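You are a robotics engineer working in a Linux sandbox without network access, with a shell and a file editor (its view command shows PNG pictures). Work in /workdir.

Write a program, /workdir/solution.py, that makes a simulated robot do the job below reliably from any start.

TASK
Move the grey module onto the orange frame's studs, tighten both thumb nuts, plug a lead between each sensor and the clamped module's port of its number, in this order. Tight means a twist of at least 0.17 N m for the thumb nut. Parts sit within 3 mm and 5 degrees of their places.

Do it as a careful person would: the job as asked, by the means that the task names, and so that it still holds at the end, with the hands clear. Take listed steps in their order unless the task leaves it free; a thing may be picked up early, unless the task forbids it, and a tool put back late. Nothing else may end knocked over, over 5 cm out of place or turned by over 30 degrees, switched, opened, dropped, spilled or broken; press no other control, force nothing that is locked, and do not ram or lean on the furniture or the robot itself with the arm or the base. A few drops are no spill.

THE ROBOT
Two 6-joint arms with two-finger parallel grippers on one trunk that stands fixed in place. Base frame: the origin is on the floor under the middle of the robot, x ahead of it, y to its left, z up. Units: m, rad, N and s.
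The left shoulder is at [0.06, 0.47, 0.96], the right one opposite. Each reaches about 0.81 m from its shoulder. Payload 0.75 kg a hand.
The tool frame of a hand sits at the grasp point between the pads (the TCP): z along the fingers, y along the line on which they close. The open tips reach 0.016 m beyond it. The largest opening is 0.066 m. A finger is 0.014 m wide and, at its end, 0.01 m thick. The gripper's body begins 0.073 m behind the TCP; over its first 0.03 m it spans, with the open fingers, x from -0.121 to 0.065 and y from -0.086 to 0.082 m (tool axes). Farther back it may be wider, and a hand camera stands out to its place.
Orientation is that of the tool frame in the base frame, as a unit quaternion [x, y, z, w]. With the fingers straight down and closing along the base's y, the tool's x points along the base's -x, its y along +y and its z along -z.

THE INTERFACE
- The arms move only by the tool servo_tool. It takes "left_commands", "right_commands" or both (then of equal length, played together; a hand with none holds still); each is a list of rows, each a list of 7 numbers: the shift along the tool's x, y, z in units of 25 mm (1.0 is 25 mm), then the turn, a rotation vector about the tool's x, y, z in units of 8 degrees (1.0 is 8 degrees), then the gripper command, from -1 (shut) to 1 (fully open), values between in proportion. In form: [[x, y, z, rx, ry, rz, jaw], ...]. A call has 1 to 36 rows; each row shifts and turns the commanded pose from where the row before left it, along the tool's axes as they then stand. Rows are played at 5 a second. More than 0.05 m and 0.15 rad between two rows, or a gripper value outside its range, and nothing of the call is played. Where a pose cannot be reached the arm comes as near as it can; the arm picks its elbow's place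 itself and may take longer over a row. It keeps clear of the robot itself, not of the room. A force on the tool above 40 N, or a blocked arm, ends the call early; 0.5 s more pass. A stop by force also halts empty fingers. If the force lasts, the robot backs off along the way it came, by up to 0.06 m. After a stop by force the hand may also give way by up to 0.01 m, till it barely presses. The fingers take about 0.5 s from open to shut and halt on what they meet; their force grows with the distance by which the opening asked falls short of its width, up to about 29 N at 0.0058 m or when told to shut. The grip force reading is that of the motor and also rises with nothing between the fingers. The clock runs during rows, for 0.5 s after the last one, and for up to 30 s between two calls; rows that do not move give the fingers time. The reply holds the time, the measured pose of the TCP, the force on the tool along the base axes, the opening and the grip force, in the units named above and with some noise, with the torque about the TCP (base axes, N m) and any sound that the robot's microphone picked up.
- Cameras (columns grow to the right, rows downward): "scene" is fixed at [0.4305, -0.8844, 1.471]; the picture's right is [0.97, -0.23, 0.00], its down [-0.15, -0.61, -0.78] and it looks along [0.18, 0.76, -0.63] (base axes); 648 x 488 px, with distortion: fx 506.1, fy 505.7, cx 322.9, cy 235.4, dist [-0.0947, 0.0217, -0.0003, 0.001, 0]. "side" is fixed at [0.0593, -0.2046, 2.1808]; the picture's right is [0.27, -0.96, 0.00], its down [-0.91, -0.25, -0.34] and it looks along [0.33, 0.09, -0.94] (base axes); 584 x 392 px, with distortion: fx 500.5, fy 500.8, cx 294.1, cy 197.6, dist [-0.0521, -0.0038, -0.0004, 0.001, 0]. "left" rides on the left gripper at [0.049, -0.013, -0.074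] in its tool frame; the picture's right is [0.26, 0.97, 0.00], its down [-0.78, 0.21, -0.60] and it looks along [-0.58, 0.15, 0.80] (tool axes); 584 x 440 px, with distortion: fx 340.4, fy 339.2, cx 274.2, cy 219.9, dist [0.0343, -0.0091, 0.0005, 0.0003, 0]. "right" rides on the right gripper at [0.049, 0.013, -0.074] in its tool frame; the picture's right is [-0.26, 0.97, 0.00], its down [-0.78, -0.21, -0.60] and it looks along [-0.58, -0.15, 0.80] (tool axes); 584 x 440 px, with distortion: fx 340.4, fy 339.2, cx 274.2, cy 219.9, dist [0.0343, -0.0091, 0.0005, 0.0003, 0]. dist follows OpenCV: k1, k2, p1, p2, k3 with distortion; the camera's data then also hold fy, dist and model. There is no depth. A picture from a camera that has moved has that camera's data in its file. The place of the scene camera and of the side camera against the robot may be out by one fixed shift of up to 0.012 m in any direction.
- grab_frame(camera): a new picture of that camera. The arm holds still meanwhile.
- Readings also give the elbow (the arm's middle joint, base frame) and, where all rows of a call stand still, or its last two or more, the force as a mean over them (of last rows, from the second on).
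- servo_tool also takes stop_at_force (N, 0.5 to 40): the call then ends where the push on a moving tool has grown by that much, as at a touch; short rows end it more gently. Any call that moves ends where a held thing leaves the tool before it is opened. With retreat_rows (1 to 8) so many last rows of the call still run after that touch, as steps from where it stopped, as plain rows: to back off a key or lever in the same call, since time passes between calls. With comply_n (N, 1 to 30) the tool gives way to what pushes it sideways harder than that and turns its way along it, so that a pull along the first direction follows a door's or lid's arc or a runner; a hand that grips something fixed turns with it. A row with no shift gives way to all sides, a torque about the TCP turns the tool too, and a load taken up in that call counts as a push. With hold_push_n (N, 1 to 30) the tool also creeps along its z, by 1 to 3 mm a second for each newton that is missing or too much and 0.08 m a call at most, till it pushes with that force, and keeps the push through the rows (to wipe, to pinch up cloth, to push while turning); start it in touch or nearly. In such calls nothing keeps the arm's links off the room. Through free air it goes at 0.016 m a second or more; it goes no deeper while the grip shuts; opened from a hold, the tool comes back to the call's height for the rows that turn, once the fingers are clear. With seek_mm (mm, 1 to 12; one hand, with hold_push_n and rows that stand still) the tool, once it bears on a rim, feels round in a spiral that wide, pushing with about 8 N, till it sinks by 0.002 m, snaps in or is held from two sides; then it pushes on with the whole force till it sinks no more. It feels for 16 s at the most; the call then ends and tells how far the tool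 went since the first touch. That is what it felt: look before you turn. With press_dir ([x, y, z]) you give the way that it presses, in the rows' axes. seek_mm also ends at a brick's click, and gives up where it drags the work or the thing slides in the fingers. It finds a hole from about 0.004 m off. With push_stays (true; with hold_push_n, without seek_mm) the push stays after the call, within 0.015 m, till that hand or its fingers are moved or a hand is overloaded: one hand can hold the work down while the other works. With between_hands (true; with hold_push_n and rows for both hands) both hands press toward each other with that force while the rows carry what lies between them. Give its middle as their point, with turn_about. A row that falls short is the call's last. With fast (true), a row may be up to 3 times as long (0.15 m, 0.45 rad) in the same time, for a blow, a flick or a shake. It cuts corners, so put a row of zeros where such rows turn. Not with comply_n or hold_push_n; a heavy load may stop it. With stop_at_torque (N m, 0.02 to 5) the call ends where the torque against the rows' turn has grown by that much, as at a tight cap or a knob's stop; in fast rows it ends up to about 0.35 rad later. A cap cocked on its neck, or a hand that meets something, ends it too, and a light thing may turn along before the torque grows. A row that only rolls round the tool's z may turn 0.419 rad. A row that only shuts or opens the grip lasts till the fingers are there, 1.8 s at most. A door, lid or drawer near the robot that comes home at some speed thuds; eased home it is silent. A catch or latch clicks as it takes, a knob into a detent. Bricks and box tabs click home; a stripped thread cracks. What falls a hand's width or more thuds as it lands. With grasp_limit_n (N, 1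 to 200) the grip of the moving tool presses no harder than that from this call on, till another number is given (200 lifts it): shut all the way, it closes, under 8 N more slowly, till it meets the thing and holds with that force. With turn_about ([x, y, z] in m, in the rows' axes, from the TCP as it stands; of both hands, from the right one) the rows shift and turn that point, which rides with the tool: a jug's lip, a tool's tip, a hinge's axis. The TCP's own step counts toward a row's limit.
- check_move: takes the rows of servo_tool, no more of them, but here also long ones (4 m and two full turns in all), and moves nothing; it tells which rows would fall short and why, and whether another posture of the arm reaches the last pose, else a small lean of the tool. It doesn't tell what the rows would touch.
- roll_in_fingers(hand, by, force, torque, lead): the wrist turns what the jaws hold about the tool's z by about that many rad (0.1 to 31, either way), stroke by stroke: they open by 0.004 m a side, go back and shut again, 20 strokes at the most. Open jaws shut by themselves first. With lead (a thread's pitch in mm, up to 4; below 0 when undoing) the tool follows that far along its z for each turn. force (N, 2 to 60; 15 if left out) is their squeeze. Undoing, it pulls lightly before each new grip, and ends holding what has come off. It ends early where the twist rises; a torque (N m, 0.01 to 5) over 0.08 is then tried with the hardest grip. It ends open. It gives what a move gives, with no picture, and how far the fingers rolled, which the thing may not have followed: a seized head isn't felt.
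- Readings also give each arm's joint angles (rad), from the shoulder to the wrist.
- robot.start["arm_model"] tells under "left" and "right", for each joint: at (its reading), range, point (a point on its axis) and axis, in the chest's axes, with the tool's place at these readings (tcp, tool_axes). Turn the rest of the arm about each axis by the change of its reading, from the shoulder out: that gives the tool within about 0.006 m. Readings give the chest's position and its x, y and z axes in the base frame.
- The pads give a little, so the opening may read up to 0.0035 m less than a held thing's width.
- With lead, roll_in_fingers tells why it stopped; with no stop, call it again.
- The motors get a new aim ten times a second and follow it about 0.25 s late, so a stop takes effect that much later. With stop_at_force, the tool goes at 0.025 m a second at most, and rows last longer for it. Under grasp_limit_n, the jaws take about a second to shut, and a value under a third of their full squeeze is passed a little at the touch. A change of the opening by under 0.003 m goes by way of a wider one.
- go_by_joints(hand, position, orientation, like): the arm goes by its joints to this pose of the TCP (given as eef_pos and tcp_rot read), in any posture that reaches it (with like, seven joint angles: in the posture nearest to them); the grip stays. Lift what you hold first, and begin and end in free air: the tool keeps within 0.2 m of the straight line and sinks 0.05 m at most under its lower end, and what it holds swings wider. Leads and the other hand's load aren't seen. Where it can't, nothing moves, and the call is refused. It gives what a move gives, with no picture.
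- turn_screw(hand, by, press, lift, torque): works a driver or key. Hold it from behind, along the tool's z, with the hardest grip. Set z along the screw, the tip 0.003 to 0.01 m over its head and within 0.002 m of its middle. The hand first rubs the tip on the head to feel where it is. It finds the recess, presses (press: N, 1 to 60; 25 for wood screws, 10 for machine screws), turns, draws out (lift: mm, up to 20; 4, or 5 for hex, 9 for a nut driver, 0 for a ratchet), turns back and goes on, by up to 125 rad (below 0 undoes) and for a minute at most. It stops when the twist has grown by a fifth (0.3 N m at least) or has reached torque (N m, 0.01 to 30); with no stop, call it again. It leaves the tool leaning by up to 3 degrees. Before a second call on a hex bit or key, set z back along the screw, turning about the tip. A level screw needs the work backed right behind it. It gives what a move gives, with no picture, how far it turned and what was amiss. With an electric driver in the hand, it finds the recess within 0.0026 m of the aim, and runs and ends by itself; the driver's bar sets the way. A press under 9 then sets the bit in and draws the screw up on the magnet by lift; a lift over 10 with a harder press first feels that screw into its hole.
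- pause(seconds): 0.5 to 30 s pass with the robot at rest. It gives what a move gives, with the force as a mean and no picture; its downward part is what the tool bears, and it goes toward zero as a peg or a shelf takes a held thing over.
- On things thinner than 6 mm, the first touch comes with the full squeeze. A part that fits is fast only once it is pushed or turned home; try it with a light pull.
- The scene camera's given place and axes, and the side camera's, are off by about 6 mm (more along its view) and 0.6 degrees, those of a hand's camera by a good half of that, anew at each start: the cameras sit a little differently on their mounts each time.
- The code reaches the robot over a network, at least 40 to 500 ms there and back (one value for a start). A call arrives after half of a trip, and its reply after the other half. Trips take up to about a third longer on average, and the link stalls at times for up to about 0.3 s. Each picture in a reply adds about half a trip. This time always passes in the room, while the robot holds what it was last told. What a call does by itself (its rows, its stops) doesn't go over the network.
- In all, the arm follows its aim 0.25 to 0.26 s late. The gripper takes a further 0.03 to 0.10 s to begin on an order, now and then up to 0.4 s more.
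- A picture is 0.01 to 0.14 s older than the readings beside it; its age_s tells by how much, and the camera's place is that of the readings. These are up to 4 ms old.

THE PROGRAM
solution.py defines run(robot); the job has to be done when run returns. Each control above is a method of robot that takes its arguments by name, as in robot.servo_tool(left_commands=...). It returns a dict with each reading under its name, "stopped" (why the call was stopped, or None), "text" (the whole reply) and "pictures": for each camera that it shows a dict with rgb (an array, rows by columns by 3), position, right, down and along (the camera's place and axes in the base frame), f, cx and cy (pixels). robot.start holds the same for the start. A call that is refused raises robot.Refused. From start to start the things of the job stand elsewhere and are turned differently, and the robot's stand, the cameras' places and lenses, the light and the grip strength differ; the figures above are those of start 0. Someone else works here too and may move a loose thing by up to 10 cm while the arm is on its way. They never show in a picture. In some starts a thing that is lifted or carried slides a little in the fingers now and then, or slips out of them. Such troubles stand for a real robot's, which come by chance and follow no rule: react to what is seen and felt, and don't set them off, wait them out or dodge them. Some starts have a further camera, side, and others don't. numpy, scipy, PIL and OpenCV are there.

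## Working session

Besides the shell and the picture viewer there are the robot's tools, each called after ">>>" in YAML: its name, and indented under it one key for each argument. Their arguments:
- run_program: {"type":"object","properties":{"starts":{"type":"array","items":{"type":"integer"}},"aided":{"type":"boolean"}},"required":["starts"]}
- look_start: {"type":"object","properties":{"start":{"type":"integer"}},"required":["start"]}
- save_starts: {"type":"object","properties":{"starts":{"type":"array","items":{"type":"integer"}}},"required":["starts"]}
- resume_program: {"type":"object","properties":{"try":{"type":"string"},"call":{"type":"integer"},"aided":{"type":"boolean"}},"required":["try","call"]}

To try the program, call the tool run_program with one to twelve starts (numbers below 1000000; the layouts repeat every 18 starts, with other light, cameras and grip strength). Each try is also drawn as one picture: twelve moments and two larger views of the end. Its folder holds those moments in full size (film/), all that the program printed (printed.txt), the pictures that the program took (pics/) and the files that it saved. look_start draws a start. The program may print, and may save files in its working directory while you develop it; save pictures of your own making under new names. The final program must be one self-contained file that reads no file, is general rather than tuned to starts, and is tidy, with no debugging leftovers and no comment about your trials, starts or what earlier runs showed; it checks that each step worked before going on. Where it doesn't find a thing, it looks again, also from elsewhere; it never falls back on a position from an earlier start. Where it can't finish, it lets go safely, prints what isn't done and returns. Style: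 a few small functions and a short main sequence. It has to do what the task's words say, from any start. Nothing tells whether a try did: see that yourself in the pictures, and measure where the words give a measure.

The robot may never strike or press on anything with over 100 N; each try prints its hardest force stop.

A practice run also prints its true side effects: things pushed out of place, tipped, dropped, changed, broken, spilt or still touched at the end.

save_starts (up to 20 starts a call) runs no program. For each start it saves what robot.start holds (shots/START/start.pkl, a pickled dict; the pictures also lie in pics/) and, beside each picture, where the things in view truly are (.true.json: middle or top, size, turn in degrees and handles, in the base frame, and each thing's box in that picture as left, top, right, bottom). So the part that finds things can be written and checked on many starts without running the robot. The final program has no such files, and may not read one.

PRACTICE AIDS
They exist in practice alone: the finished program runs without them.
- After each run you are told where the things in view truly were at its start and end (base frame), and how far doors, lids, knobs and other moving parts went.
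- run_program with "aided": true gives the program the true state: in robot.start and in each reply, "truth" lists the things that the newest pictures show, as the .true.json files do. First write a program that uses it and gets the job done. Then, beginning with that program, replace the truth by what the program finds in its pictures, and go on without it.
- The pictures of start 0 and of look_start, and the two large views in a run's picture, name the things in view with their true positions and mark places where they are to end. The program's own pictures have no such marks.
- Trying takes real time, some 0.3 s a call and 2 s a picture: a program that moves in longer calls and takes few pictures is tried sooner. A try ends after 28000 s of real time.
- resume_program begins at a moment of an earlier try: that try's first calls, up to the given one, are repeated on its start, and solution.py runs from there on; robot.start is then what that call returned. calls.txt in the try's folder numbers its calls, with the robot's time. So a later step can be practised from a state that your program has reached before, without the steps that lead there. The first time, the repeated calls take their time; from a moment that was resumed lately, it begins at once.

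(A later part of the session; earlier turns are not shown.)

```bash
cd /workdir && cat src/62_module.py src/60_job.py src/90_main.py src/68_plug.py; cat off.py
```

```text
# ---------------------------------------------------------------- the module

MODULE_BALLS = np.array([(0, y, .026, .029) for y in (-.045, -.015, .015, .045)]
                        + [(x, y, .003, .006) for x in (-.02, .02) for y in (-.117, -.085, .085, .117)])


def search_places(job):
    """Points to look at all over the table, first on its left."""
    around = ((-.04, .3), (.1, .3), (.14, .15), (.08, .48), (-.1, .16), (-.08, .48), (0, 0), (-.15, 0), (.16, 0))
    return [job.room.frame[:3, 3] + (x, y * side, -PLATE_HEIGHT) for side in (1, -1) for x, y in around]


def from_above(arm, point, distance, attempt=0, tilt=32 * DEG):
    return face(arm, point, distance, (0, .5, -.5)[attempt % 3], tilt, (2.6, -2.6)[attempt % 2] * arm.side)


def overview(job, arm, point, distance, attempt, tilt=32 * DEG):
    """A view of a place from above, by this arm unless the place is on the other's side; a setback changes the way."""
    arm = arm if point[1] * arm.side > -.04 else arm.other
    park(arm.other)
    try:
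        return from_above(arm, point, distance, attempt + job.setbacks, tilt)
    except Trouble:
        return face(arm, point, distance + .12, tilt=60 * DEG)


def place_module(room, T):
    room.put('module', T, *BODY)
    room.put('flange', T, FLANGE * [-1, -1, 0], FLANGE)


def module_in(job, view, point, half):
    """Pose of the module in a view, standing on the table, the plate or the studs; or None."""
    plate = job.room.frame[2, 3]
    fits = [find_module(view, z, point, half) for z in (job.room.table, plate + .005)]
    fits = [Fit([view], module_edges, fit.T, spread(.01, .1), (4, 3, 2, 2)) for fit in fits if fit]
    return max(fits, key=lambda fit: fit.support).T if fits else None


def locate_module(job):
    last = [] if job.module is None else [np.r_[job.module[:2, 3], job.room.table]]
    for attempt, point in enumerate(job.room.take_falls() + last + search_places(job)):
        arm = job.left if point[1] > job.room.frame[1, 3] - .02 else job.right
        T = module_in(job, overview(job, arm, point, .33, attempt), point, .22)
        if T is not None:
            place_module(job.room, T)
            T = module_in(job, overview(job, arm, T[:3, 3], .22, attempt), T[:3, 3], .05)
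        if T is not None:
            place_module(job.room, T)
            return T
    raise Trouble('the module is nowhere to be seen')


def module_grips():
    """Tool poses in the module's axes that take its body across the width, and what each costs."""
    grips, costs = [], []
    for tilt, way, roll, along in itertools.product(np.r_[0:40:10, 40:61:5] * DEG, (1, -1), (0, np.pi), np.arange(5) * .0125):
        R = leaning(way * np.pi / 2, tilt, roll)
        grips.append(pose(R, np.array([0, -way * along, .025 + .004 * np.sin(tilt)]) - .008 * R[:, 2]))
        costs.append(.6 * tilt ** 2 + 25 * along)
    return np.array(grips), np.array(costs)


def grip_costs(job, arm, grips, T):
    """For each grip, what it costs this arm to come down on the module at T; infinite where it cannot."""
    boxes = dict(job.room.boxes)
    place_module(job.room, T)
    qs = np.array([arm.joints_for(shifted(T @ grips, lift * Z)) for lift in (0, .03, .06)])
    room = np.min([arm.clearance(q, WIDEST, alone=True) for q in qs], 0)
    job.room.boxes = boxes
    free = arm.slack(qs).min(0)
    smooth = np.abs(qs[0] - qs[2]).max(1) < .8
    return np.where((free > .02) & (room > .0015) & smooth, 4 * np.maximum(.25 - free, 0) + 30 * np.maximum(.07 - free, 0), np.inf)


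def module_plan(job, T):
    """The next carry (arm, grip, where to): to the studs, or to a stop from which an arm can get it there.

    At the end of an arm's reach the module goes onto the studs leaning back a little."""
    frame, (grips, costs) = job.room.frame, module_grips()
    leans, line = np.array([0, 3, 6, 9]) * DEG, HOLES[0, 0] * X
    seats = [frame @ SEAT @ pose(about(1, -a), line + (FLANGE[0] + line[0]) * a * Z) @ pose(p=-line) for a in leans]
    stops = [frame @ flat(.008, y, SEAT[2, 3]) for y in (.05, .02, -.02)]
    stops += [flat(*T[:3, 3], heading(T[:3, 0]) + turn) for turn in (1.5, -1.5)]
    places = seats + stops
    table = np.array([[grip_costs(job, arm, grips, place) for place in places + [T]] for arm in job.arms])
    legs = table[:, :, None] + table[:, None, :-1] + costs + .7
    onward = np.r_[8 * leans, np.full(len(stops), np.inf)]
    for _ in range(2):
        onward[len(seats):] = (legs[:, len(seats):-1].min((0, 3)) + onward).min(1)
    total = legs[:, -1] + onward[:, None]
    if not np.isfinite(total.min()):
        raise Trouble('no grip gets the module to the studs')
    k, goal, grip = np.unravel_index(total.argmin(), total.shape)
    return job.arms[k], grips[grip], places[goal], goal < len(seats)


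def pick_module(job, arm, T, grip):
    arm.grip(WIDEST)
    arm.move(shifted(T @ grip, .055 * Z))
    arm.settle(shifted(T @ grip, .045 * Z), within=2 * MM, tries=3)
    fit = Fit([look(arm)], module_edges, T, spread(.004, .03), (16, 10, 6, 4, 3))
    if fit.share < .4 or norm(gap(fit.T, T)[:3]) > .008:
        raise Trouble('the module is no longer where it was')
    arm.slide(T @ grip)
    if arm.settle(T @ grip, within=2 * MM, tries=3) < 5 * MM:
        arm.grip(0., grasp_limit_n=200)
    if abs(arm.width - 2 * BODY[1][0]) > .005:
        raise Trouble('the %s hand missed the module' % arm.hand)
    for name in ('module', 'flange'):
        job.room.boxes.pop(name, None)
    arm.carry(MODULE_BALLS, grip)
    arm.slide(shifted(arm.pose, .07 * Z))


def held_module(arm, grip):
    """The grip on the module as the other hand's camera shows it; the module can slide and swing between the pads."""
    view, guess = anchored(look(arm.other)), arm.pose @ inv(grip)
    free = carried(spread([.006, .002, .006], [.012, .12, .012]), arm.pose, guess[:3, 3])
    starts = [arm.pose @ pose(about(1, a * DEG)) @ inv(grip) for a in (0, 4, -4, 9, -9, 15, -15)]
    starts += [guess @ pose(p=step) for step in (.007 * Y, -.007 * Y, -.007 * Z)]
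    fit = max((Fit([view], module_edges, guess, free, (12, 8, 5, 3, 2), T) for T in starts), key=lambda f: f.support)
    say('held', mmdeg(gap(fit.T, guess)), int(fit.support), round(fit.share, 2))  #DEV
    return inv(fit.T) @ arm.pose if fit.support > 55 else grip


def carry_module(job, T):
    """One carry of the module."""
    arm, grip, place, last = module_plan(job, T)
    park(arm.other)
    pick_module(job, arm, T, grip)
    job.module = place

    def measure():
        seen = held_module(arm, grip)
        return place @ seen, apply(inv(seen), HOLES[0, 0] * X)

    try:
        arm.move(shifted(place @ grip, .04 * Z), .6)
        from_above(arm.other, place[:3, 3] + [0, -.06 * arm.side, .03], .21)
        if last:
            rim = job.room.frame[2, 3] + STUD_HEIGHT - apply(place, HOLES[0, 0] * X)[2]
            feel_in(arm, measure, rim, lambda goal, point: bear_down(arm, goal, point, (0, 2, 5, 8)) < 2.5 * MM)
            let_go(arm)
        else:
            put_down(arm, measure()[0])
    finally:
        place_module(job.room, place)


def mount_module(job):
    seat = job.room.frame @ SEAT
    for _ in range(4):
        job.module = locate_module(job)
        miss = gap(job.module, seat)
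        say('module at', job.module[:3, 3] * 1000, 'miss', mmdeg(miss), tr(job, 'module'))  #DEV
        if norm(miss[:3]) < .004 and norm(miss[3:]) < 2 * DEG:
            place_module(job.room, seat)
            return
        carry_module(job, job.module)
    raise Trouble('the module does not sit on the studs')


# ---------------------------------------------------------------- the job


class Job:
    """The two arms and all that they have learnt."""

    def __init__(self, robot):
        self.robot, self.room = robot, Room(robot.start['chest position'])
        self.left, self.right = self.arms = [Arm(robot, hand, self.room) for hand in SIDE]
        self.left.other, self.right.other = self.right, self.left
        for arm in self.arms:
            arm.lens = mounting(arm.side)
        self.calibration, self.sensors, self.module, self.setbacks = None, None, None, 0
        self.nuts, self.turned, self.plugs, self.tried = [], dict.fromkeys(SIDE, 0), [], []
        self.bias = np.zeros(3)  # how far from their measured places the sockets have been felt


def parking(arm):
    return pose(leaning(0, 0), arm.shoulder + [.24, -.06 * arm.side, .08])


def is_parked(arm):
    return np.abs(arm.joints_for(parking(arm)) - arm.joints).max() < .1


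def park(arm):
    if not is_parked(arm):
        arm.move(parking(arm))


def first_sight(job):
    """Finds the frame from high up and measures the cameras' mounts on the way."""
    for arm in job.arms:
        park(arm)
    for target, roll in itertools.product(((.48, 0, .78), (.45, .15, .78), (.45, -.15, .78)), (0, 2.4)):
        views = []
        for arm in job.arms:
            views.append([look(arm), face(arm, np.array(target), .4, roll=roll)])
            park(arm)
            arm.lens = measure_lens(arm, views[-1])
        for arm, (_, view) in zip(job.arms, views):
            view.T = shifted(arm.tool_at(view.reading), view.rounding) @ arm.lens
        found = [(view, fit) for _, view in views if (fit := find_frame(view))]
        if found:
            return found
    raise Trouble('the orange frame is nowhere to be seen')


def survey(job):
    """Learns where the frame and its sensors are, and how far each joint's reading is off, by looking from many sides."""
    found = first_sight(job)
    job.calibration = calibration = Calibration(job.arms, job.room)
    for view, fit in found:
        calibration.add(view, fit)
    calibration.solve()
    job.room.depth = job.room.frame[0, 3] + PLATE[0] + .02
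    digits = np.zeros((4, 4))
    for arm in job.arms:
        good = 0
        for turn, tilt, roll, distance in ((0, 20, 0, .26), (30, 15, 80, .24), (-30, 55, 140, .24), (35, 60, -140, .22),
                                           (0, 30, -70, .2), (-25, 45, 0, .2), (20, 35, 40, .3), (-20, 25, -30, .3)):
            view = face(arm, job.room.frame[:3, 3], distance, turn * DEG, tilt * DEG, roll * DEG)
            fit = find_frame(view, job.room.frame[:3, 3], .3)
            if fit:
                calibration.add(view, fit)
                calibration.solve()
                digits = np.maximum(digits, digit_scores(view, fit.T))
                good += 1
            if good == 6:
                break
        if good < 4:
            raise Trouble('the %s camera does not make out the frame' % arm.hand)
        park(arm)
    order = list(max(itertools.permutations(range(4)), key=lambda order: digits[order, range(4)].sum()))
    say('labels', order, digits[order, range(4)])  #DEV
    if np.sort(digits[order, range(4)])[1] < .75:
        raise Trouble('the numbers of the sensors cannot be read')
    job.sensors = apply(job.room.frame, SENSORS[order])


# ---------------------------------------------------------------- the main sequence

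PATIENCE = 3800  # seconds after which a step that goes wrong is not taken up again


def free_hands(job, setbacks):
    """Puts back whatever the hands hold, and takes them out of the work."""
    for arm in job.arms:
        if arm.held:
            put_down(arm, arm.taken_at, min(arm.width + .02, WIDEST))
        elif not is_parked(arm):
            let_go(arm, np.clip(arm.width + .016, arm.opening, WIDEST), .05)


def leave(job):
    """Lets go of everything and takes both arms out of the work."""
    free_hands(job, 0)
    for arm in job.arms:
        park(arm)


def persist(job, step, *arguments, recover=free_hands, tries=8):
    """Does a step, and takes it up anew when it goes wrong; tells whether it is done."""
    for setbacks in range(1, tries + 1):
        try:
            step(job, *arguments)
            return True
        except (Trouble, job.robot.Refused) as trouble:
            print('At %.0f s, in %s: %s.' % (job.left.time, step.__name__, trouble))
            job.setbacks += 1
            film(job)  #DEV
        for _ in range(3):
            try:
                recover(job, setbacks)
                break
            except (Trouble, job.robot.Refused) as trouble:
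                print('At %.0f s, in %s: %s.' % (job.left.time, recover.__name__, trouble))
        if job.left.time > PATIENCE:
            break
    return False


def fit_leads(job):
    """Plugs in the four leads, checks them and does over what has come out; gives the numbers that are not done."""
    pairs = list(zip(job.sensors, apply(job.room.frame @ SEAT, SOCKETS)))
    for _ in range(2):
        fitted = all(persist(job, fit_lead, *pair, recover=regroup) for pair in pairs)
        if fitted:
            tag('final')  #DEV
            persist(job, inspect_plugs, [socket for pair in pairs for socket in pair], recover=regroup, tries=2)
        missing = [k + 1 for k, pair in enumerate(pairs) if not all(is_plugged(job, socket) for socket in pair)]
        if not (fitted and missing):
            break
    return missing


def do_job(job):
    """Goes through the steps in their order; gives what is not done, or None."""
    tag('survey')  #DEV
    if not persist(job, survey, tries=3):
        return 'nothing is done, as the frame could not be measured'
    tag('module')  #DEV
    if not persist(job, mount_module):
        return 'the module is not on the studs, the nuts are not tight and no lead is plugged in'
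    job.shift = apply(job.room.frame @ SEAT, .023 * Z); say('shift', job.shift * 1000, tr(job, 'module'))  #DEV
    for arm in job.arms:
        tag('nut ' + arm.hand)  #DEV
        if not persist(job, fit_nut, arm):
            return 'the %s nut is not tight, and the steps after it are not done' % arm.hand
    if missing := fit_leads(job):
        return 'no lead joins sensor and port number ' + ', '.join(map(str, missing))
    return None


def run(robot):
    job = Job(robot)
    undone = do_job(job)
    persist(job, leave)
    print('Not finished: %s.' % undone if undone else 'The module is clamped and all four leads are plugged in.')


# ---------------------------------------------------------------- plugging in


def is_plugged(job, socket):
    return ('plug', *socket) in job.room.boxes


def ways_in(job, grip, socket, start=(), via=(), lift=.075):
    """Courses of the right hand that take a plug's tip from the start by some points into a socket, and their costs."""
    arm, home = job.right, socket - TIP * Z
    azimuths = heading(socket - arm.shoulder) + np.arange(-60, 61, 5) * DEG
    courses = [[*start, *(shifted(facing(grip, a), tip) for tip in (*via, home + lift * Z, home))] for a in azimuths]
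    return courses, course_costs(arm, courses, PLUG_OPENING, .02, True) + .3 * np.abs(azimuths - azimuths.mean())


def sweep(arm, goal, point):
    """Wipes round a socket with the held plug's tip, to push aside a cable that lies there."""
    arm.press(arm.pose, point, 0 * Z)
    above = shifted(goal, (TIP + .002) * Z)
    arm.settle(above, point)
    arm.follow([arm.joints_for(shifted(above, .008 * way)) for way in about(2, np.arange(10) * np.pi / 4)[..., 0]], .3)


def withdraw(arm):
    """Opens a hand and takes it back and up, out of the work."""
    arm.press(arm.pose, (0, 0, 0), 0 * Z)
    arm.grip(max(arm.opening, PLUG_OPENING))
    for back, up in ((.04, .005), (.05, .05)):
        arm.follow(toward(arm, up * Z - back * arm.pose[:3, 2]), .5)


def plug_in(job, socket):
    """Pushes the plug in the right hand, which is over a socket, home till it snaps in."""
    arm, azimuth, sounds = job.right, azimuth_of(job.right.pose), job.room.sounds
    sounds[:] = [sound for sound in sounds if sound != 'snap']

    def measure():
        arm.hold = facing(held_plug(arm, arm.hold), azimuth)
        return shifted(arm.hold, socket + job.bias - TIP * Z), inv(arm.hold)[:3, 3]

    def attempt(goal, point):
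        look(arm)  #DEV
        if bear_down(arm, goal, point, (0, 2, 5), 6 * MM) < 8 * MM:
            for force in (8, 11, 15, 19):
                if 'snap' not in sounds:
                    arm.press(goal, point, -force * Z)
                    say('push', force, (apply(arm.pose, point) - apply(goal, point)) * 1000, arm.force)  #DEV
            if 'snap' not in sounds:
                sweep(arm, goal, point)
        return 'snap' in sounds

    try:
        arm.slide(shifted(facing(arm.hold, azimuth), socket + .012 * Z))
        job.bias += .5 * np.clip(feel_in(arm, measure, TIP, attempt), -3 * MM, 3 * MM)
    finally:
        if 'snap' in sounds:
            job.room.put(('plug', *socket), pose(p=socket - TIP * Z), *PLUG_BOX)
            withdraw(arm)


def unplug(job, socket):
    """Draws a plug out of its socket again with the right hand."""
    arm, box = job.right, job.room.boxes.pop(('plug', *socket))
    try:
        T = cheapest(*ways_in(job, plug_grip(0), socket))[-1]
    finally:
        job.room.boxes[('plug', *socket)] = box
    arm.grip(PLUG_OPENING)
    arm.move(shifted(T, .06 * Z - .09 * T[:3, 2]))
    arm.slide(shifted(T, -.04 * T[:3, 2]))
    arm.slide(T)
    arm.settle(T)
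    arm.grip(0., grasp_limit_n=200)
    if abs(arm.width - 2 * PLUG_RADIUS) > .003:
        raise Trouble('the right hand missed the plug')
    T, grip = arm.pose, shifted(arm.pose, TIP * Z - socket)
    for force in (5, 9, 13, 18, 23, 26, 29):
        arm.press(shifted(T, .005 * Z), inv(grip)[:3, 3], force * Z)
        say('unplug', force, (arm.pose - T)[:3, 3] * 1000, arm.force, arm.width, plug_truth(arm.pose @ inv(grip)))  #DEV
        if (arm.pose - T)[2, 3] > TIP:
            del job.room.boxes[('plug', *socket)]
            job.room.sounds.clear()
            return own_plug(arm, grip)
    raise Trouble('the plug does not come out')


def together(job, goals):
    """Takes both hands, with a lead between them, straight to their goals, by turns."""
    for share in (1 / 3, 1 / 2, 1):
        for arm, T in zip(job.arms, goals):
            arm.slide(nudged(arm.pose, gap(T, arm.pose) * share))


def stand_back(arm):
    """A hand lets go and leaves the work to the other one."""
    if not is_parked(arm):
        withdraw(arm)
        park(arm)


def first_end(job, sensor):
    """Gets a lead to hang from the left hand, and plugs its lower end into a sensor."""
    left, right = job.arms
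    if right.held:
        stand_back(left)
        hold_up(job)
        tag('pinch'); film(job)  #DEV
        pinch_cable(job, sensor)
        tag('swap')  #DEV
        turn_down(job)
        tip = let_hang(job)
    else:
        left.slide(shifted(left.pose, high_root(job) - along(left, PLUG + STUB)))
        tip = high_root(job) - (CABLE - .025) * Z
    tag('first')  #DEV
    take_hanging(job, tip, sensor, tip)
    beside = shifted(left.pose, escort_spots(sensor)[0] - along(left, 0))
    together(job, [beside, cheapest(*ways_in(job, right.hold, sensor, [right.pose]))[1]])
    tag('sensor'); film(job)  #DEV
    plug_in(job, sensor)
    right.slide(shifted(right.pose, -.07 * Y))


def hand_over(job, sensor, port):
    """The right hand takes the free end of a lead, which is plugged into a sensor, from the left one."""
    left, spots = job.left, escort_spots(sensor)[1:]
    courses = [[left.pose, shifted(left.pose, spot - along(left, 0))] for spot in spots]
    catches = [catch_courses(job, spot, port, sensor, True) for spot in spots]
    costs = course_costs(left, courses, None, .012, True) + [costs.min() for _, costs in catches]
    course, catching = cheapest(list(zip(courses, catches)), costs)
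    job.right.grip(CATCH_OPENING)
    job.right.move(cheapest(*catching)[0])
    left.slide(course[1])
    tag('second'); film(job)  #DEV
    take_hanging(job, along(left, 0), port, sensor)
    stand_back(left)


def second_end(job, sensor, port):
    """Takes the free end of a lead to a port; it goes round the sensor, so that the cable stays clear of the hand."""
    right = job.right
    stand_back(job.left)
    tag('round')  #DEV
    high = shifted(right.pose, (sensor[2] + ORBIT[0][2] - along(right, 0)[2]) * Z)
    for T in cheapest(*ways_in(job, right.hold, port, [right.pose, high], sensor + ORBIT, ORBIT[0][2]))[1:-1]:
        right.slide(T)
    tag('port'); film(job)  #DEV
    plug_in(job, port)
    film(job)  #DEV


def is_seated(view, socket):
    """Whether a view shows a plug standing in a socket; from straight above, an empty socket looks much the same."""
    home = pose(p=socket - TIP * Z)
    fits = [Fit([view], plug_edges, shifted(home, rise * Z), spread([.001, .001, .002], .02), (5, 4, 3, 3)) for rise in (0, .005)]
    return between(view.T[:3, 3] - socket, Z) > .42 and any(fit.support > 34 and fit.share > .55 for fit in fits)


def inspect_plugs(job, sockets):
    """Looks at the plugs in these sockets, from several sides if need be, and forgets those that are not home."""
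    views, free = [], [arm for arm in job.arms[::-1] if not arm.held]
    job.room.sounds.clear()
    for socket in (socket for socket in sockets if is_plugged(job, socket)):
        for arm, turn in itertools.product(free, (-.4, .4, 0)):
            if not any(is_seated(view, socket) for view in views):
                if not arm.other.held:
                    park(arm.other)
                arm.grip(WIDEST)
                views.append(anchored(face(arm, socket + .03 * Z, .22, turn, 60 * DEG, np.pi)))
        if not any(is_seated(view, socket) for view in views):
            say('NOT SEATED', socket * 1000, plug_truth(pose(p=socket - TIP * Z)))  #DEV
            print('A plug is missing from the socket at', socket.round(3))
            del job.room.boxes[('plug', *socket)]
    for arm in free:
        park(arm)


def fit_lead(job, sensor, port):
    """Plugs a lead in at both ends, going on from wherever it has got to."""
    left, right = job.arms
    for _ in range(9):
        if 'pop' in job.room.sounds:
            inspect_plugs(job, (sensor, port))
        plugged = [socket for socket in (sensor, port) if is_plugged(job, socket)]
        if len(plugged) == 2:
            return
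        if not left.held and not right.held:
            tag('pick')  #DEV
            unplug(job, plugged[0]) if plugged else pick_lead(job)
        elif not plugged:
            first_end(job, sensor)
        elif not right.held:
            hand_over(job, sensor, port)
        else:
            second_end(job, sensor, port)
    raise Trouble('the lead does not stay plugged in')


def regroup(job, setbacks):
    """Takes empty hands out of the way; after every third setback the lead is given up too."""
    for arm in job.arms[::-1]:
        if arm.held:
            arm.press(arm.pose, (0, 0, 0), 0 * Z)
            arm.follow(lifted(arm, job.room.frame[2, 3] + .12), .5)
        else:
            stand_back(arm)
    if setbacks % 3 == 0:
        holders = [arm for arm in job.arms if arm.held]
        if holders and sum(name[0] == 'plug' for name in job.room.boxes) % 2 == 0:
            stand_back(holders[-1].other)
            lay_down(job, holders[-1])
        for arm in job.arms:
            stand_back(arm)
import pickle, os, glob
os.system('python3 /workdir/build.py --lib') if False else None
exec(''.join(open(f).read() for f in sorted(glob.glob('/workdir/src/*.py'))))
from tools import sheet, lab
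np.set_printoptions(precision=2, suppress=True, linewidth=170)
def mmdeg(g): return np.round(g * np.r_[[1000] * 3, [57.3] * 3], 1)
def say(*a): print(*a)
def tag(t): pass
def views(run, tag=None):
    V = []
    for e in pickle.load(open('/workdir/runs/%s/log.pkl' % run, 'rb')):
        if tag and not e['tag'].startswith(tag): continue
        T = e['T']
        v = View(dict(rgb=cv2.imdecode(e['jpg'], 1), f=e['focal'][0], fy=e['focal'][1], cx=e['centre'][0], cy=e['centre'][1], dist=e['dist'], right=T[:3, 0], down=T[:3, 1], along=T[:3, 2], position=T[:3, 3]))
        v.e = e; v.gape = e['gape']
        for hull in finger_hulls(e['gape']): v.cover(apply(inv(e['lens']), hull))
        V.append(v)
    return V
def draw(v, fits=(), s=1, text='', mask=False, gamma=1):
    im = v.rgb[..., ::-1].copy()
    if gamma != 1: im = (255 * (im / 255.) ** gamma).astype(np.uint8)
    if mask: im[v.free == 0] = im[v.free == 0] // 2 + np.uint8([0, 0, 70])
    im = cv2.resize(im, None, fx=s, fy=s, interpolation=cv2.INTER_CUBIC)
    for model, T in fits:
        C = inv(v.T) @ T; P, n, o, w = match_edges(v, C, model(inv(C)[:3, 3]), 2)
        for p, oo, ww in zip(v.pixels(P), o, w):
            cv2.circle(im, tuple(np.int32(((p + .5) * s - .5) * 8)), 9, (0, 255, 0) if abs(oo) < 1 and ww > .3 else (255, 0, 255), -1, cv2.LINE_AA, 3)
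    cv2.putText(im, str(text), (5, 20), 0, .6, (0, 255, 255), 2)
    return im
def crop(v, im, point, half, s=1):
    u = v.project(np.array(point)) * s; return cv2.getRectSubPix(im, (int(2 * half * s),) * 2, (float(u[0]), float(u[1])))
```

```bash
cd /workdir && ls runs/034_start24/pics | tail -24 | tr '\n' ' '; tail -30 runs/034_start24/calls.txt; cat runs/034_start24/pics/$(ls runs/034_start24/pics | grep json | tail -1); cat src/30_see.py | head -150
```

```text
864_right.json 864_right.png 866_right.json 866_right.png 870_right.json 870_right.png 878_right.json 878_right.png 896_right.json 896_right.png 899_right.json 899_right.png 904_right.json 904_right.png 915_right.json 915_right.png 930_right.json 930_right.png 933_right.json 933_right.png 936_right.json 936_right.png 939_right.json 939_right.png 849 2164.3 s servo_tool
850 2169.2 s servo_tool
851 2174.0 s servo_tool
852 2177.7 s servo_tool
853 2177.8 s grab_frame
854 2179.0 s servo_tool
855 2180.0 s servo_tool
856 2180.9 s servo_tool
857 2181.7 s servo_tool
858 2182.5 s servo_tool
859 2183.3 s servo_tool
860 2184.3 s servo_tool
861 2185.2 s servo_tool
862 2186.6 s servo_tool
863 2188.6 s servo_tool
864 2191.6 s servo_tool
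865 2193.5 s servo_tool
866 2201.8 s servo_tool
867 2204.6 s servo_tool
868 2204.7 s grab_frame
869 2206.0 s servo_tool
870 2209.6 s servo_tool
871 2209.6 s grab_frame
872 2211.3 s servo_tool
873 2215.8 s servo_tool
874 2215.8 s grab_frame
875 2220.7 s servo_tool
876 2222.4 s servo_tool
877 2222.5 s grab_frame
878 2232.1 s servo_tool
{"position": [0.3118, -0.2636, 1.0209], "right": [0.0555, -0.9715, -0.2307], "down": [-0.9304, 0.0335, -0.3649], "along": [0.3622, 0.2349, -0.902], "f": 340.4, "cx": 274.2, "cy": 219.9, "fy": 339.2, "dist": [0.0343, -0.0091, 0.0005, 0.0003, 0], "model": "radial", "age_s": 0.03}

# ---------------------------------------------------------------- pictures, and fitting a part's edges to them

LIGHT, WARM, ANY = range(3)


class View:
    """A picture, the pose of its camera (T) and the mask of pixels that the fingers leave free."""

    def __init__(self, picture):
        self.rgb = picture['rgb']
        self.height, self.width = self.rgb.shape[:2]
        self.focal = np.array([picture['f'], picture.get('fy', picture['f'])])
        self.centre = np.array([picture['cx'], picture['cy']])
        self.dist = np.array(picture.get('dist', np.zeros(5)), float)
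        R = np.array([picture['right'], picture['down'], picture['along']]).T
        self.T = pose(Rotation.from_matrix(R).as_matrix(), picture['position'])
        self.free = np.ones((self.height, self.width), np.uint8)
        colour = self.rgb.astype(np.float32)
        grey = colour.mean(2)
        self.white = max(np.percentile(grey, 90), 40)
        self.channels = np.dstack([grey, .7 * (colour[..., 0] - colour[..., 2])]) / self.white

    def pixels(self, P):
        """Pixels of points given in the camera's axes."""
        x, y = np.moveaxis(np.clip(P[..., :2] / np.maximum(P[..., 2:], 1e-3), -2, 2), -1, 0)
        r = np.minimum(x * x + y * y, 1.5)
        k1, k2, p1, p2 = self.dist[:4]
        d = 1 + k1 * r + k2 * r * r
        return np.stack([x * d + 2 * p1 * x * y + p2 * (r + 2 * x * x),
                         y * d + p1 * (r + 2 * y * y) + 2 * p2 * x * y], -1) * self.focal + self.centre

    def project(self, points):
        return self.pixels(apply(inv(self.T), points))

    def sample(self, image, points):
        """The image's values at a grid of points, and where they are seen."""
        u = self.project(points).astype(np.float32)
        return (cv2.remap(image, u[..., 0], u[..., 1], cv2.INTER_LINEAR),
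                cv2.remap(self.free, u[..., 0], u[..., 1], cv2.INTER_NEAREST) > 0)

    def cover(self, points, margin=4):
        """Masks the hull of these points (camera axes)."""
        hull = cv2.convexHull(np.int32(np.clip(self.pixels(points), -2000, 2000)))
        cv2.fillConvexPoly(self.free, hull, 0)
        cv2.polylines(self.free, [hull], True, 0, 2 * margin)


def edge_points(points, along, outward, channel, sign):
    """Rows of point, tangent, outward way, channel, and sign of inside less outside (0: either)."""
    n = len(points)
    return np.c_[points, np.broadcast_to(along, (n, 3)), np.broadcast_to(outward, (n, 3)),
                 np.full(n, channel), np.full(n, sign)]


def segment(a, b, outward, channel, sign, n):
    a, b = np.asarray(a, float), np.asarray(b, float)
    return edge_points(a + np.outer((np.arange(n) + .5) / n * .9 + .05, b - a), unit(b - a), outward, channel, sign)


def circle(centre, radius, channel, sign, n=16):
    outward = about(2, np.arange(n) * 2 * np.pi / n)[..., 0]
    return edge_points(centre + radius * outward, np.cross(Z, outward), outward, channel, sign)


def arc(z, radius, eye, near, channel, sign, n=16, centre=(0, 0)):
    """The near or the far half of a circle round the z axis."""
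    E = circle(np.array([*centre, z]), radius, channel, sign, n)
    facing = ((eye - E[:, :3]) * E[:, 6:9]).sum(1) / norm(eye - E[:, :3], axis=1)
    return E[facing > .1 if near else facing < -.1]


def rectangle(centre, hx, hy, channel, sign, nx=4, ny=4):
    c = np.asarray(centre, float)
    return np.vstack([segment(c + s * a - b, c + s * a + b, s * unit(a), channel, sign, n)
                      for a, b, n in ((hx * X, hy * Y, ny), (hy * Y, hx * X, nx)) for s in (1, -1)])


def outline(low, high, eye, channel, sign, counts, bevel=0., foot=True):
    """The silhouette of a box with rounded edges."""
    box, E = np.array([low, high], float), [np.zeros((0, 11))]
    for a, sb, sc in itertools.product(range(3), (-1, 1), (-1, 1)):
        b, c = (a + 1) % 3, (a + 2) % 3
        p, corner, outward = box[0].copy(), np.zeros(3), np.zeros(3)
        p[b], p[c], corner[b], corner[c] = box[int(sb > 0), b], box[int(sc > 0), c], sb, sc
        facing = (eye - p) * corner
        if facing[b] * facing[c] < 0 and (foot or a == 2 or p[2] > low[2]):
            outward[b], outward[c] = sb * abs(facing[c]), sc * abs(facing[b])
            p += (unit(outward) - corner) * bevel
            E.append(segment(p, p + np.eye(3)[a] * (box[1, a] - box[0, a]), unit(outward), channel, sign, counts[a]))
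    return np.vstack(E)


def flanks(r0, r1, z0, z1, eye, channel, sign, n=4, centre=(0, 0)):
    """The two sides of a cylinder or cone along z."""
    c = np.array([*centre, 0.])
    half = np.arccos(min(1, r0 / max(norm((eye - c)[:2]), 1e-6)))
    return np.vstack([segment(c + o * r0 + z0 * Z, c + o * r1 + z1 * Z, o, channel, sign, n)
                      for o in about(2, heading(eye - c) + np.array([half, -half]))[..., 0]])


def unhidden(E, eye, boxes, inset=1.5 * MM):
    """The edge points that no box hides from the eye."""
    length = norm(eye - E[:, :3], axis=1)
    way = (eye - E[:, :3]) / length[:, None] + 1e-9
    seen = np.ones(len(E), bool)
    for low, high in boxes:
        a, b = (np.add(low, inset) - E[:, :3]) / way, (np.subtract(high, inset) - E[:, :3]) / way
        enter, leave = np.minimum(a, b).max(1), np.maximum(a, b).min(1)
        seen &= ~((enter < leave) & (leave > 0) & (enter < length))
    return E[seen]


def match_edges(view, C, E, reach):
    """For the model points in view (C: model to camera): point, normal, pixels to the nearest edge, its weight."""
    P = apply(C, E[:, :3])
    u = view.pixels(P)
    seen = (P[:, 2] > .02) & (u > 3).all(1) & (u < [view.width - 4, view.height - 4]).all(1)
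    seen[seen] = view.free[u[seen, 1].astype(int), u[seen, 0].astype(int)] > 0
    E, P, u = E[seen], P[seen], u[seen]
    if not len(E):
        return P, u, np.zeros(0), np.zeros(0)
    along, outward = (view.pixels(P + E[:, k:k + 3] @ C[:3, :3].T * MM) - u for k in (3, 6))
    along /= norm(along, axis=1, keepdims=True) + 1e-9
    normal = np.c_[-along[:, 1], along[:, 0]]
    normal *= np.sign((outward * normal).sum(1) + 1e-12)[:, None]
    steps = np.arange(-np.ceil(reach) - 2, np.ceil(reach) + 3)
    lines = [(u[:, None] + steps[:, None] * normal[:, None] + s * along[:, None]).astype(np.float32)
             for s in (0, -1.2, 1.2)]
    profile = np.mean([cv2.remap(view.channels, g[..., 0], g[..., 1], cv2.INTER_LINEAR,
                                 borderMode=cv2.BORDER_REPLICATE) for g in lines], 0)
    free = cv2.remap(view.free, lines[0][..., 0], lines[0][..., 1], cv2.INTER_NEAREST)[:, 1:-1] > 0
    fall, channel, sign = profile[:, :-2] - profile[:, 2:], E[:, 9:10], E[:, 10:]
    single = np.where(channel == LIGHT, fall[..., 0], fall[..., 1])
    g = np.where(channel == ANY, norm(fall, axis=2), np.where(sign == 0, np.abs(single), single * sign)) * free
    peaks = (g[:, 1:-1] >= g[:, :-2]) & (g[:, 1:-1] > g[:, 2:])
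    score = np.sqrt(np.maximum(g[:, 1:-1], 0)) * peaks * np.exp(-.5 * (steps[2:-2] / (.8 * reach)) ** 2)
    k, each = score.argmax(1) + 1, np.arange(len(E))
    a, b, c = g[each, k - 1], g[each, k], g[each, k + 1]
    offset = steps[k + 1] + np.clip(.5 * (a - c) / np.minimum(a - 2 * b + c, -1e-6), -.6, .6)
    return P, normal, offset, np.clip((b - .025) / .08, 0, 1) * (score.max(1) > 0)


class Fit:
    """Pose T of a model fitted to some views, given a guess with its covariance and the search widths in pixels."""

    def __init__(self, views, model, guess, covariance, reaches=(12, 8, 5, 3, 2, 2), start=None):
        self.T, prior = guess if start is None else start, inv(covariance)
        for reach in reaches:
```

```bash
cd /workdir && cat src/40_parts.py src/50_sight.py src/61_fit_in.py
```

```text
# ---------------------------------------------------------------- the parts' shapes

# Frame: origin on the middle of its plate, x from the sensors toward the studs.
PLATE, FEET, PLATE_HEIGHT = np.array([.1, .15]), np.array([.09, .175]), .042
SENSORS = np.array([[-.0562, y, .036] for y in (.114, .038, -.038, -.114)])
SENSOR_LABELS = SENSORS * [0, 1, 0] + [-.0853, 0, 0]
STUDS = np.array([[.051, .108, .012], [.051, -.108, .012]])
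FRAME_BLOCKS = [((x - .0137, y - .0137, 0), (x + .0137, y + .0137, z)) for x, y, z in SENSORS]
FRAME_BLOCKS += [((.0717, -.0597, 0), (.0827, .0597, .0117))]
# Module: origin under the middle of its flange; the ports in the order of their numbers.
FLANGE, BODY = np.array([.0258, .122, .003]), ((-.0274, -.0657, .003), (.0274, .0657, .045))
PORTS = np.array([[.0077, y, .046] for y in (.048, .016, -.016, -.048)])
SOCKETS = PORTS - [0, 0, .0013]  # where the collar of a plug comes to rest
HOLES = np.array([[.0109, .108, .003], [.0109, -.108, .003]])
SEAT, STUD_HEIGHT = flat(STUDS[0, 0] - HOLES[0, 0], 0, .0013), .0143
# Nut: origin under its neck. Plug: origin on its tip, z toward the lead.
NUT_RADIUS, NECK_RADIUS, NUT_NECK, NUT_HEAD, NUT_HEIGHT = .0122, .008, .0075, .014, .02
TIP, RING, PLUG, PLUG_RADIUS, CABLE, CABLE_RADIUS = .01, .023, .054, .007, .27, .0025


def frame_edges(eye, fine=True):
    E = [outline((*-PLATE, -.0117), (*PLATE, 0), eye, WARM, 1, (25, 36, 2), .0015),
         outline(*FRAME_BLOCKS[-1], eye, WARM, -1, (2, 14, 2))]
    for block, socket, label in zip(FRAME_BLOCKS, SENSORS, SENSOR_LABELS):
        E += [outline(*block, eye, LIGHT, -1, (4, 4, 4), .001), rectangle(label, .0111, .0152, WARM, -1)]
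        E += [circle(socket, .0088, LIGHT, 1)] * fine
    return unhidden(np.vstack(E), eye, FRAME_BLOCKS)


def module_edges(eye):
    rim = rectangle((0, 0, FLANGE[2]), *FLANGE[:2], ANY, 0, 8, 40)
    E = [outline(*BODY, eye, ANY, 0, (5, 16, 5), .003, foot=False), rim[np.abs(rim[:, 1]) > .075],
         rectangle((-.01535, 0, BODY[1][2]), .00815, .0622, LIGHT, 1, 3, 16)]
    E += [circle(port, .0085, ANY, 0) for port in PORTS] + [circle(port, .0043, LIGHT, -1, 10) for port in PORTS]
    E += [circle(hole, .00335, LIGHT, -1, 10) for hole in HOLES]
    return unhidden(np.vstack(E), eye, [BODY])


def nut_edges(eye):
    E = np.vstack([flanks(NUT_RADIUS, NUT_RADIUS, NUT_NECK, NUT_HEIGHT, eye, ANY, 0, 6),
                   flanks(NECK_RADIUS, NECK_RADIUS, 0, NUT_NECK, eye, ANY, 0, 5),
                   *(circle(z * Z, NUT_RADIUS - .25 * MM, ANY, 0, n) for z, n in ((NUT_HEIGHT, 36), (NUT_NECK, 28))),
                   circle(0 * Z, NECK_RADIUS, ANY, 0, 20), circle(0 * Z, .0037, LIGHT, -1, 12)])
    way = eye - E[:, :3]
    ray = E[:, None, :3] + (way / norm(way, axis=1, keepdims=True))[:, None] * np.arange(.001, .028, .0015)[:, None]
    solid = norm(ray[..., :2], axis=2) < np.where(ray[..., 2] > NUT_NECK, NUT_RADIUS, NECK_RADIUS) - .45 * MM
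    return E[~(solid & (ray[..., 2] > 0) & (ray[..., 2] < NUT_HEIGHT)).any(1)]


def plug_edges(eye):
    def seam(z, radius, channel, sign, near=True, n=16):
        E = arc(z, radius, eye, near, channel, sign, n)
        E[:, 6:9] = Z
        return E

    from_tip = eye[2] < TIP
    E = np.vstack([flanks(.004, .004, .001, TIP - .001, eye, ANY, 0, 4), seam(.0003, .0035, ANY, 0, not from_tip, 12),
                   flanks(.0075, .0075, TIP, RING, eye, ANY, 0, 6), seam(TIP, .0074, LIGHT, -1), seam(RING, .0074, LIGHT, 1),
                   flanks(.007, .007, RING + .001, .044, eye, ANY, 0, 9), flanks(.007, .005, .0441, .046, eye, ANY, 0, 1),
                   flanks(.004, .003, .047, PLUG, eye, ANY, 0, 3), seam(PLUG, .0027, WARM, -1, n=12),
                   flanks(.0025, .0025, PLUG + .001, PLUG + .006, eye, WARM, 1, 3)])
    return unhidden(E, eye, [((-.0062, -.0062, TIP), (.0062, .0062, .045))], .0011)


def finger_edges(width):
    x, z, E = .0027, .0163, []
    for s in (1, -1):
        y = s * width / 2
        E += [segment((x - .0049, y, z), (x + .0049, y, z), Z, LIGHT, -1, 5),
              segment((x - .0049, y, z), (x - .0255, y + s * .0057, -.041), -X, LIGHT, -1, 20),
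              segment((x + .0049, y + s * .0025, z), (x + .0145, y + s * .0224, -.031), X + s * Y + Z, LIGHT, -1, 24)[:16]]
    return np.vstack(E)


def finger_hulls(width):
    """Corner points (tool axes) of solids that hide as much of a hand's picture as the fingers do."""
    wedge = np.array([[-2.2, 0, 16.3], [7.6, 0, 16.3], [7.6, 2.5, 16.3], [-23, 5, -41], [19, 5, -41], [19, 27, -41],
                      [-23, 27, -41], [-40, 8, -70], [-40, 45, -70]])
    root = np.array([[x, y, z] for x in (-24, 21) for y in (8, 50) for z in (-30, -62)])
    return [(hull * MM + [0, width / 2, 0]) * [1, s, 1] for hull in (wedge, root) for s in (1, -1)]


# ---------------------------------------------------------------- the room


class Room:
    """What is known of the things on the table, as boxes to keep clear of."""

    def __init__(self, chest):
        self.frame, self.boxes, self.depth, self.bays = None, {}, .62, {}
        self.falls, self.sounds = [], []
        self.put('stand', pose(p=chest), (-.3, -.7, -.9), (.178, .7, -.12))

    @property
    def table(self):
        return .88 if self.frame is None else self.frame[2, 3] - PLATE_HEIGHT

    def put(self, name, T, low, high):
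        self.boxes[name] = (inv(T), np.add(high, low) / 2, np.subtract(high, low) / 2)

    def clear(self, kind):
        self.boxes = {name: box for name, box in self.boxes.items() if name[0] != kind}

    def set_frame(self, T):
        self.frame = T
        self.put('plate', T, (*-PLATE, -PLATE_HEIGHT), (*PLATE, 0))
        self.put('feet', T, (*-FEET, -PLATE_HEIGHT), (*FEET, .007 - PLATE_HEIGHT))
        for k, block in enumerate(FRAME_BLOCKS):
            self.put(('block', k), T, *block)

    def open_up(self, p):
        """Notes that a loose part lies here, so the table is free that far."""
        self.bays[round(p[1], 1)] = max(self.bays.get(round(p[1], 1), 0), p[0] + .03)

    def hear(self, reply):
        """Notes when a plug is heard to snap in or to pop out."""
        self.sounds += [sound for sound in ('snap', 'pop') if sound in reply['text'].partition('heard')[2]]

    def take_falls(self):
        """The points of the table over which parts have lately left a hand."""
        falls, self.falls = self.falls, []
        return [np.r_[p[:2], self.table] for p in falls[::-1]]

    def solid(self, points, skip=None):
        """Distance to the table and the boxes."""
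        least = points[..., 2] - self.table
        for T, centre, half in (box for name, box in self.boxes.items() if name[0] != skip):
            out = np.abs(apply(T, points) - centre) - half
            least = np.minimum(least, norm(np.maximum(out, 0), axis=-1) + np.minimum(out.max(-1), 0))
        return least

    def arch_distance(self, points):
        """Distance to the space in which the leads arch that are plugged in."""
        sockets = [name[1:] for name in self.boxes if name[0] == 'plug'] or [(0, 0, 0)]
        low, high = np.min(sockets, 0) - .012, np.max(sockets, 0) + (.012, .012, .12)
        return norm(np.maximum(np.maximum(low - points, points - high), 0), axis=-1)

    def distance(self, points):
        """Beyond `depth` stand things that lean back from the work; they count as a sloping wall."""
        depth = self.depth
        for y, x in self.bays.items():
            depth = np.maximum(depth, x - np.maximum(np.abs(points[..., 1] - y) - .12, 0))
        return np.minimum(self.solid(points), depth + .45 * (points[..., 2] - self.table) - points[..., 0])


# ---------------------------------------------------------------- looking, and measuring the arms against the frame


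def mounting(side):
    """Pose of a hand's camera in its tool, as built."""
    R = np.array([[.2555 * side, .9668, 0], [-.776, .205 * side, -.5965], [-.5767, .1524 * side, .8026]]).T
    return pose(Rotation.from_matrix(R).as_matrix(), (.0485, -.013 * side, -.074))


def look(arm):
    """A new picture from an arm's camera, placed by the true pose of the hand."""
    reply = arm.robot.grab_frame(camera=arm.hand)
    arm.room.hear(reply)
    view = View(reply['pictures'][arm.hand])
    view.arm, view.reading, view.rounding, view.gape = arm, arm.reading, arm.rounding, arm.width
    view.T = arm.pose @ arm.lens
    for hull in finger_hulls(arm.width):
        view.cover(apply(inv(arm.lens), hull))
    return view


def measure_lens(arm, views):
    """Finds how the camera sits on the hand from where it sees the fingers."""
    steps, built = [], mounting(arm.side)
    for view in views:
        bare = View.__new__(View)
        bare.__dict__.update(view.__dict__, T=np.eye(4), free=np.ones_like(view.free))
        fit = Fit([bare], lambda eye: finger_edges(view.gape), inv(built), spread(.004, .005), (25, 16, 10, 6, 4, 3, 2, 2))
        steps.append((fit.support, gap(inv(fit.T), built)))
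    best = max(support for support, _ in steps)
    return nudged(built, np.median([step for support, step in steps if support > .9 * best], 0))


def best_pose(arm, poses, costs):
    """Index of the pose that is reached best, or None; clear of things, joints off their limits, little travel."""
    qs = arm.joints_for(poses)
    cost = costs + 4 * np.maximum(.3 - arm.slack(qs), 0) + .05 * np.abs(qs - arm.joints).sum(1)
    for k in np.argsort(cost):
        if arm.slack(qs[k]) > 0 and (arm.leeway(qs[k]) > (.035, .015)).all():
            return k
    return None


def eyeing(arm, R, target, distance):
    """The tool's pose with axes R from which its camera sees a target just beyond the fingertips."""
    return pose(R, target - R @ (mounting(arm.side)[:3, 3] + unit([-.36, .1 * arm.side, .93]) * distance))


def face(arm, target, distance, turn=0., tilt=25 * DEG, roll=0.):
    """Points a hand's camera at a target, as near to the given way (turn: off the line from the shoulder) as it can."""
    changes = np.array(list(itertools.product((0, -20, 20, -40, 40), (0, 12, -12, 25, 40), (0, -40, 40, 90, -90), (0, 20, 40))))
    poses = []
    for more_turn, more_tilt, more_roll, farther in changes:
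        R = leaning(heading(target - arm.shoulder) + turn + more_turn * DEG, tilt + more_tilt * DEG, roll + more_roll * DEG)
        poses.append(eyeing(arm, R, target, distance * (1 + farther / 100)))
    k = best_pose(arm, poses, np.abs(changes) @ [.01, .015, .005, .02])
    if k is None:
        raise Trouble('the %s camera cannot be brought to bear' % arm.hand)
    arm.move(poses[k])
    return look(arm)


def overhead(view, z, centre, half, step):
    """Grid of points on a level plane; rows run along x, columns along y."""
    xs, ys = (np.arange(c - h, c + h, step) for c, h in zip(centre, np.broadcast_to(half, 2)))
    return np.stack(np.broadcast_arrays(xs[:, None], ys, z), -1)


def matches(features, seen, grid, pattern, radius, yaws, count, apart=None):
    """Best (score, pose) of a pattern, a function of a part's own x and y, on a map of features.

    Where the map has several layers, the one that fits worst counts."""
    step = grid[1, 0, 0] - grid[0, 0, 0]
    x, y = np.mgrid[-int(radius / step):int(radius / step) + 1, -int(radius / step):int(radius / step) + 1] * step
    maps = np.atleast_3d(features * (seen if features.ndim == 2 else seen[..., None])).astype(np.float32)
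    scores = []
    for yaw in yaws:
        kernel = np.atleast_3d(pattern(x * np.cos(yaw) + y * np.sin(yaw), y * np.cos(yaw) - x * np.sin(yaw)))
        kernel = (kernel / np.abs(kernel).sum((0, 1))).astype(np.float32)
        scores.append(np.min([cv2.filter2D(maps[..., k], -1, kernel[..., k], borderType=cv2.BORDER_CONSTANT)
                              for k in range(maps.shape[2])], 0))
    scores, found, near = np.array(scores), [], max(2, int((apart or radius / 3) / step))
    for _ in range(count):
        a, i, j = np.unravel_index(scores.argmax(), scores.shape)
        found.append((scores[a, i, j], flat(*grid[i, j], yaws[a])))
        scores[np.abs(wrap(yaws - yaws[a])) < 1, max(i - near, 0):i + near + 1, max(j - near, 0):j + near + 1] = -9
    return found


def inside(x, y, hx, hy):
    return (np.abs(x) < hx) & (np.abs(y) < hy)


def orange(view):
    r, g, b = np.moveaxis(view.rgb.astype(np.float32), 2, 0)
    return ((r > 1.45 * b + 12) & (r > 1.15 * g) & (r > .4 * view.white)).astype(np.float32)


def frame_pattern(x, y):
    plate = 2. * inside(x, y, *PLATE) - inside(x, y, *(PLATE + .04))
    return plate - 3. * sum(inside(x + .066, y - sensor[1], .03, .016) for sensor in SENSORS)


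def fit_frame(view, guess, covariance, rough=(18, 12, 8, 5)):
    start = Fit([view], lambda eye: frame_edges(eye, False), guess, covariance, rough).T if rough else None
    return Fit([view], frame_edges, guess, covariance, (4, 3, 2, 2), start)


def anchored(view):
    """Corrects the pose of a view's camera by what it shows of the frame."""
    frame = view.arm.room.frame
    fit = fit_frame(view, frame, carried(spread(1.2 * MM, .3 * DEG), view.T, frame[:3, 3]), (5,))
    say('anchor', mmdeg(gap(fit.T, frame)), int(fit.support))  #DEV
    if fit.support > 50:
        view.T = frame @ inv(fit.T) @ view.T
    return view


def find_frame(view, centre=(.5, 0, .78), half=.4):
    """The frame's fit in a view whose camera may be some degrees out."""
    grid = overhead(view, centre[2], centre[:2], half, .005)
    colour, seen = view.sample(2 * orange(view) - 1, grid)
    found = matches(colour, seen, grid, frame_pattern, .24, np.arange(0, 360, 6) * DEG, 4)
    fit = max((fit_frame(view, T, spread(.03, .07)) for _, T in found), key=lambda f: f.support)
    return fit if fit.support > 110 and fit.share > .6 else None


class Calibration:
    """Joint offsets and camera mounts of both arms, and the frame's pose, from all sightings of the frame."""

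    PRIOR = np.r_[np.tile(np.r_[[1.2 * DEG] * 3, [2.5 * DEG] * 3, [.6 * MM] * 3, [.15 * DEG] * 3], 2), 1, 1, 1, 1]

    def __init__(self, arms, room):
        self.arms, self.room, self.sightings, self.state = arms, room, [], np.zeros(28)
        self.lenses = [arm.lens for arm in arms]

    def predict(self, state, k, reading, rounding):
        own = state[12 * k:12 * k + 12]
        hand = shifted(self.arms[k].tool_at(reading + own[:6]), rounding)
        return hand @ nudged(self.lenses[k], own[6:]), flat(*state[24:])

    def add(self, view, fit):
        if not self.sightings:
            self.state[24:] = *fit.T[:3, 3], heading(fit.T[:3, 0])
        noise = inv(fit.information + 1e3 * np.eye(6)) + carried(spread(.35 * MM, .07 * DEG), view.T, fit.T[:3, 3])
        self.sightings = self.sightings[-39:] + [(self.arms.index(view.arm), view.reading, view.rounding,
                                                  inv(view.T) @ fit.T, np.linalg.cholesky(inv(noise)).T)]

    def solve(self):
        for _ in range(3):
            H, b = np.diag(self.PRIOR ** -2.), -np.r_[self.state[:24], np.zeros(4)] / self.PRIOR ** 2
            for k, reading, rounding, C, weight in self.sightings:
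                def miss(state):
                    camera, frame = self.predict(state, k, reading, rounding)
                    return weight @ gap(camera @ C, frame)
                r, J = miss(self.state), np.zeros((6, 28))
                for i in [*range(12 * k, 12 * k + 12), *range(24, 28)]:
                    J[:, i] = (miss(self.state + 1e-5 * np.eye(28)[i]) - r) / 1e-5
                trust = 1 / (1 + r @ r / 20) if len(self.sightings) > 6 else 1
                H, b = H + trust * J.T @ J, b - trust * J.T @ r
            self.state += np.linalg.solve(H, b)
        for k, arm in enumerate(self.arms):
            arm.offsets = self.state[12 * k:12 * k + 6].copy()
            arm.lens = nudged(self.lenses[k], self.state[12 * k + 6:12 * k + 12])
        self.room.set_frame(flat(*self.state[24:]))


# ---------------------------------------------------------------- putting a held part into its place


def bear_down(arm, goal, point, forces, near=1. * MM, step=3 * MM, up=Z):
    """Lowers a point of the tool toward where it is in `goal`, ever harder; gives the height that is left."""
    def height():
        return (apply(arm.pose, point) - apply(goal, point)) @ up

    for force in forces:
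        for _ in range(12):
            before = height()
            arm.press(shifted(goal, max(before - step, 0) * up), point, -force * up)
            if step > 3 * MM: say('draw', round(height() * 1000, 1), arm.force, arm.other.force)  #DEV
            if height() < near:
                return height()
            if before - height() < step / 4 or not force:
                break
    return height()


def likeliest(touches):
    """Where to try a part next, from where it has come to rest so far: clear of the rim, and near where it sank."""
    spots = np.stack(np.mgrid[-13:14, -13:14], -1).reshape(-1, 2) * .4 * MM
    belief = (1 + (norm(spots, axis=1) / (3.2 * MM)) ** 2) ** -3.
    rim = np.median([z for x, y, z in touches if np.hypot(x, y) < 3.5 * MM] or [0])
    for touch in touches:
        near = np.exp(-(norm(spots - touch[:2], axis=1) / (1.4 * MM)) ** 4)
        belief *= 1 + near * (4 if touch[2] < rim - 2.5 * MM else -.88)
    reach = np.exp(-.5 * (norm(spots[:, None] - spots, axis=2) / (1.1 * MM)) ** 2)
    return np.r_[spots[(reach @ belief).argmax()], 0]


def feel_in(arm, measure, rim, attempt):
    """Tries a held part here and there till attempt(goal, point) gets it home; gives how far off its place was.

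    measure() gives the tool's pose with the part at home, and the part's foot in the tool's axes."""
    touches = []
    for _ in range(14):
        home, point = measure()
        goal = shifted(home, likeliest(touches))
        arm.settle(shifted(goal, (rim + .003) * Z), point, 1.2 * MM, 4)
        done = attempt(goal, point)
        touches.append(apply(arm.pose, point) - apply(home, point))
        say('peck', (goal - home)[:2, 3] * 1000, 'at', touches[-1] * 1000, done)  #DEV
        if done:
            return touches[-1]
        arm.press(arm.pose, point, 0 * Z)
        arm.slide(shifted(arm.pose, (rim + .005 - touches[-1][2]) * Z))
    raise Trouble('the part does not go into its place')


def is_fast(arm, point):
    """Whether a held part stays in its place under a light pull."""
    before = arm.pose
    arm.press(shifted(before, .005 * Z), point, 3 * Z)
    rise = (apply(arm.pose, point) - apply(before, point))[2]
    say('pull', round(rise * 1000, 1))  #DEV
    return rise < .003


def let_go(arm, opening=WIDEST, rise=.06):
    arm.press(arm.pose, (0, 0, 0), 0 * Z)
    arm.grip(opening)
    arm.slide(shifted(arm.pose, rise * Z))


def put_down(arm, T, opening=WIDEST):
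    """Sets a held part down where the tool comes to pose T."""
    arm.move(shifted(T, .03 * Z), .6)
    arm.slide(shifted(T, .004 * Z))
    bear_down(arm, shifted(T, -.003 * Z), np.zeros(3), (0, 1, 3))
    arm.room.falls.append(T[:3, 3])
    let_go(arm, opening)
```

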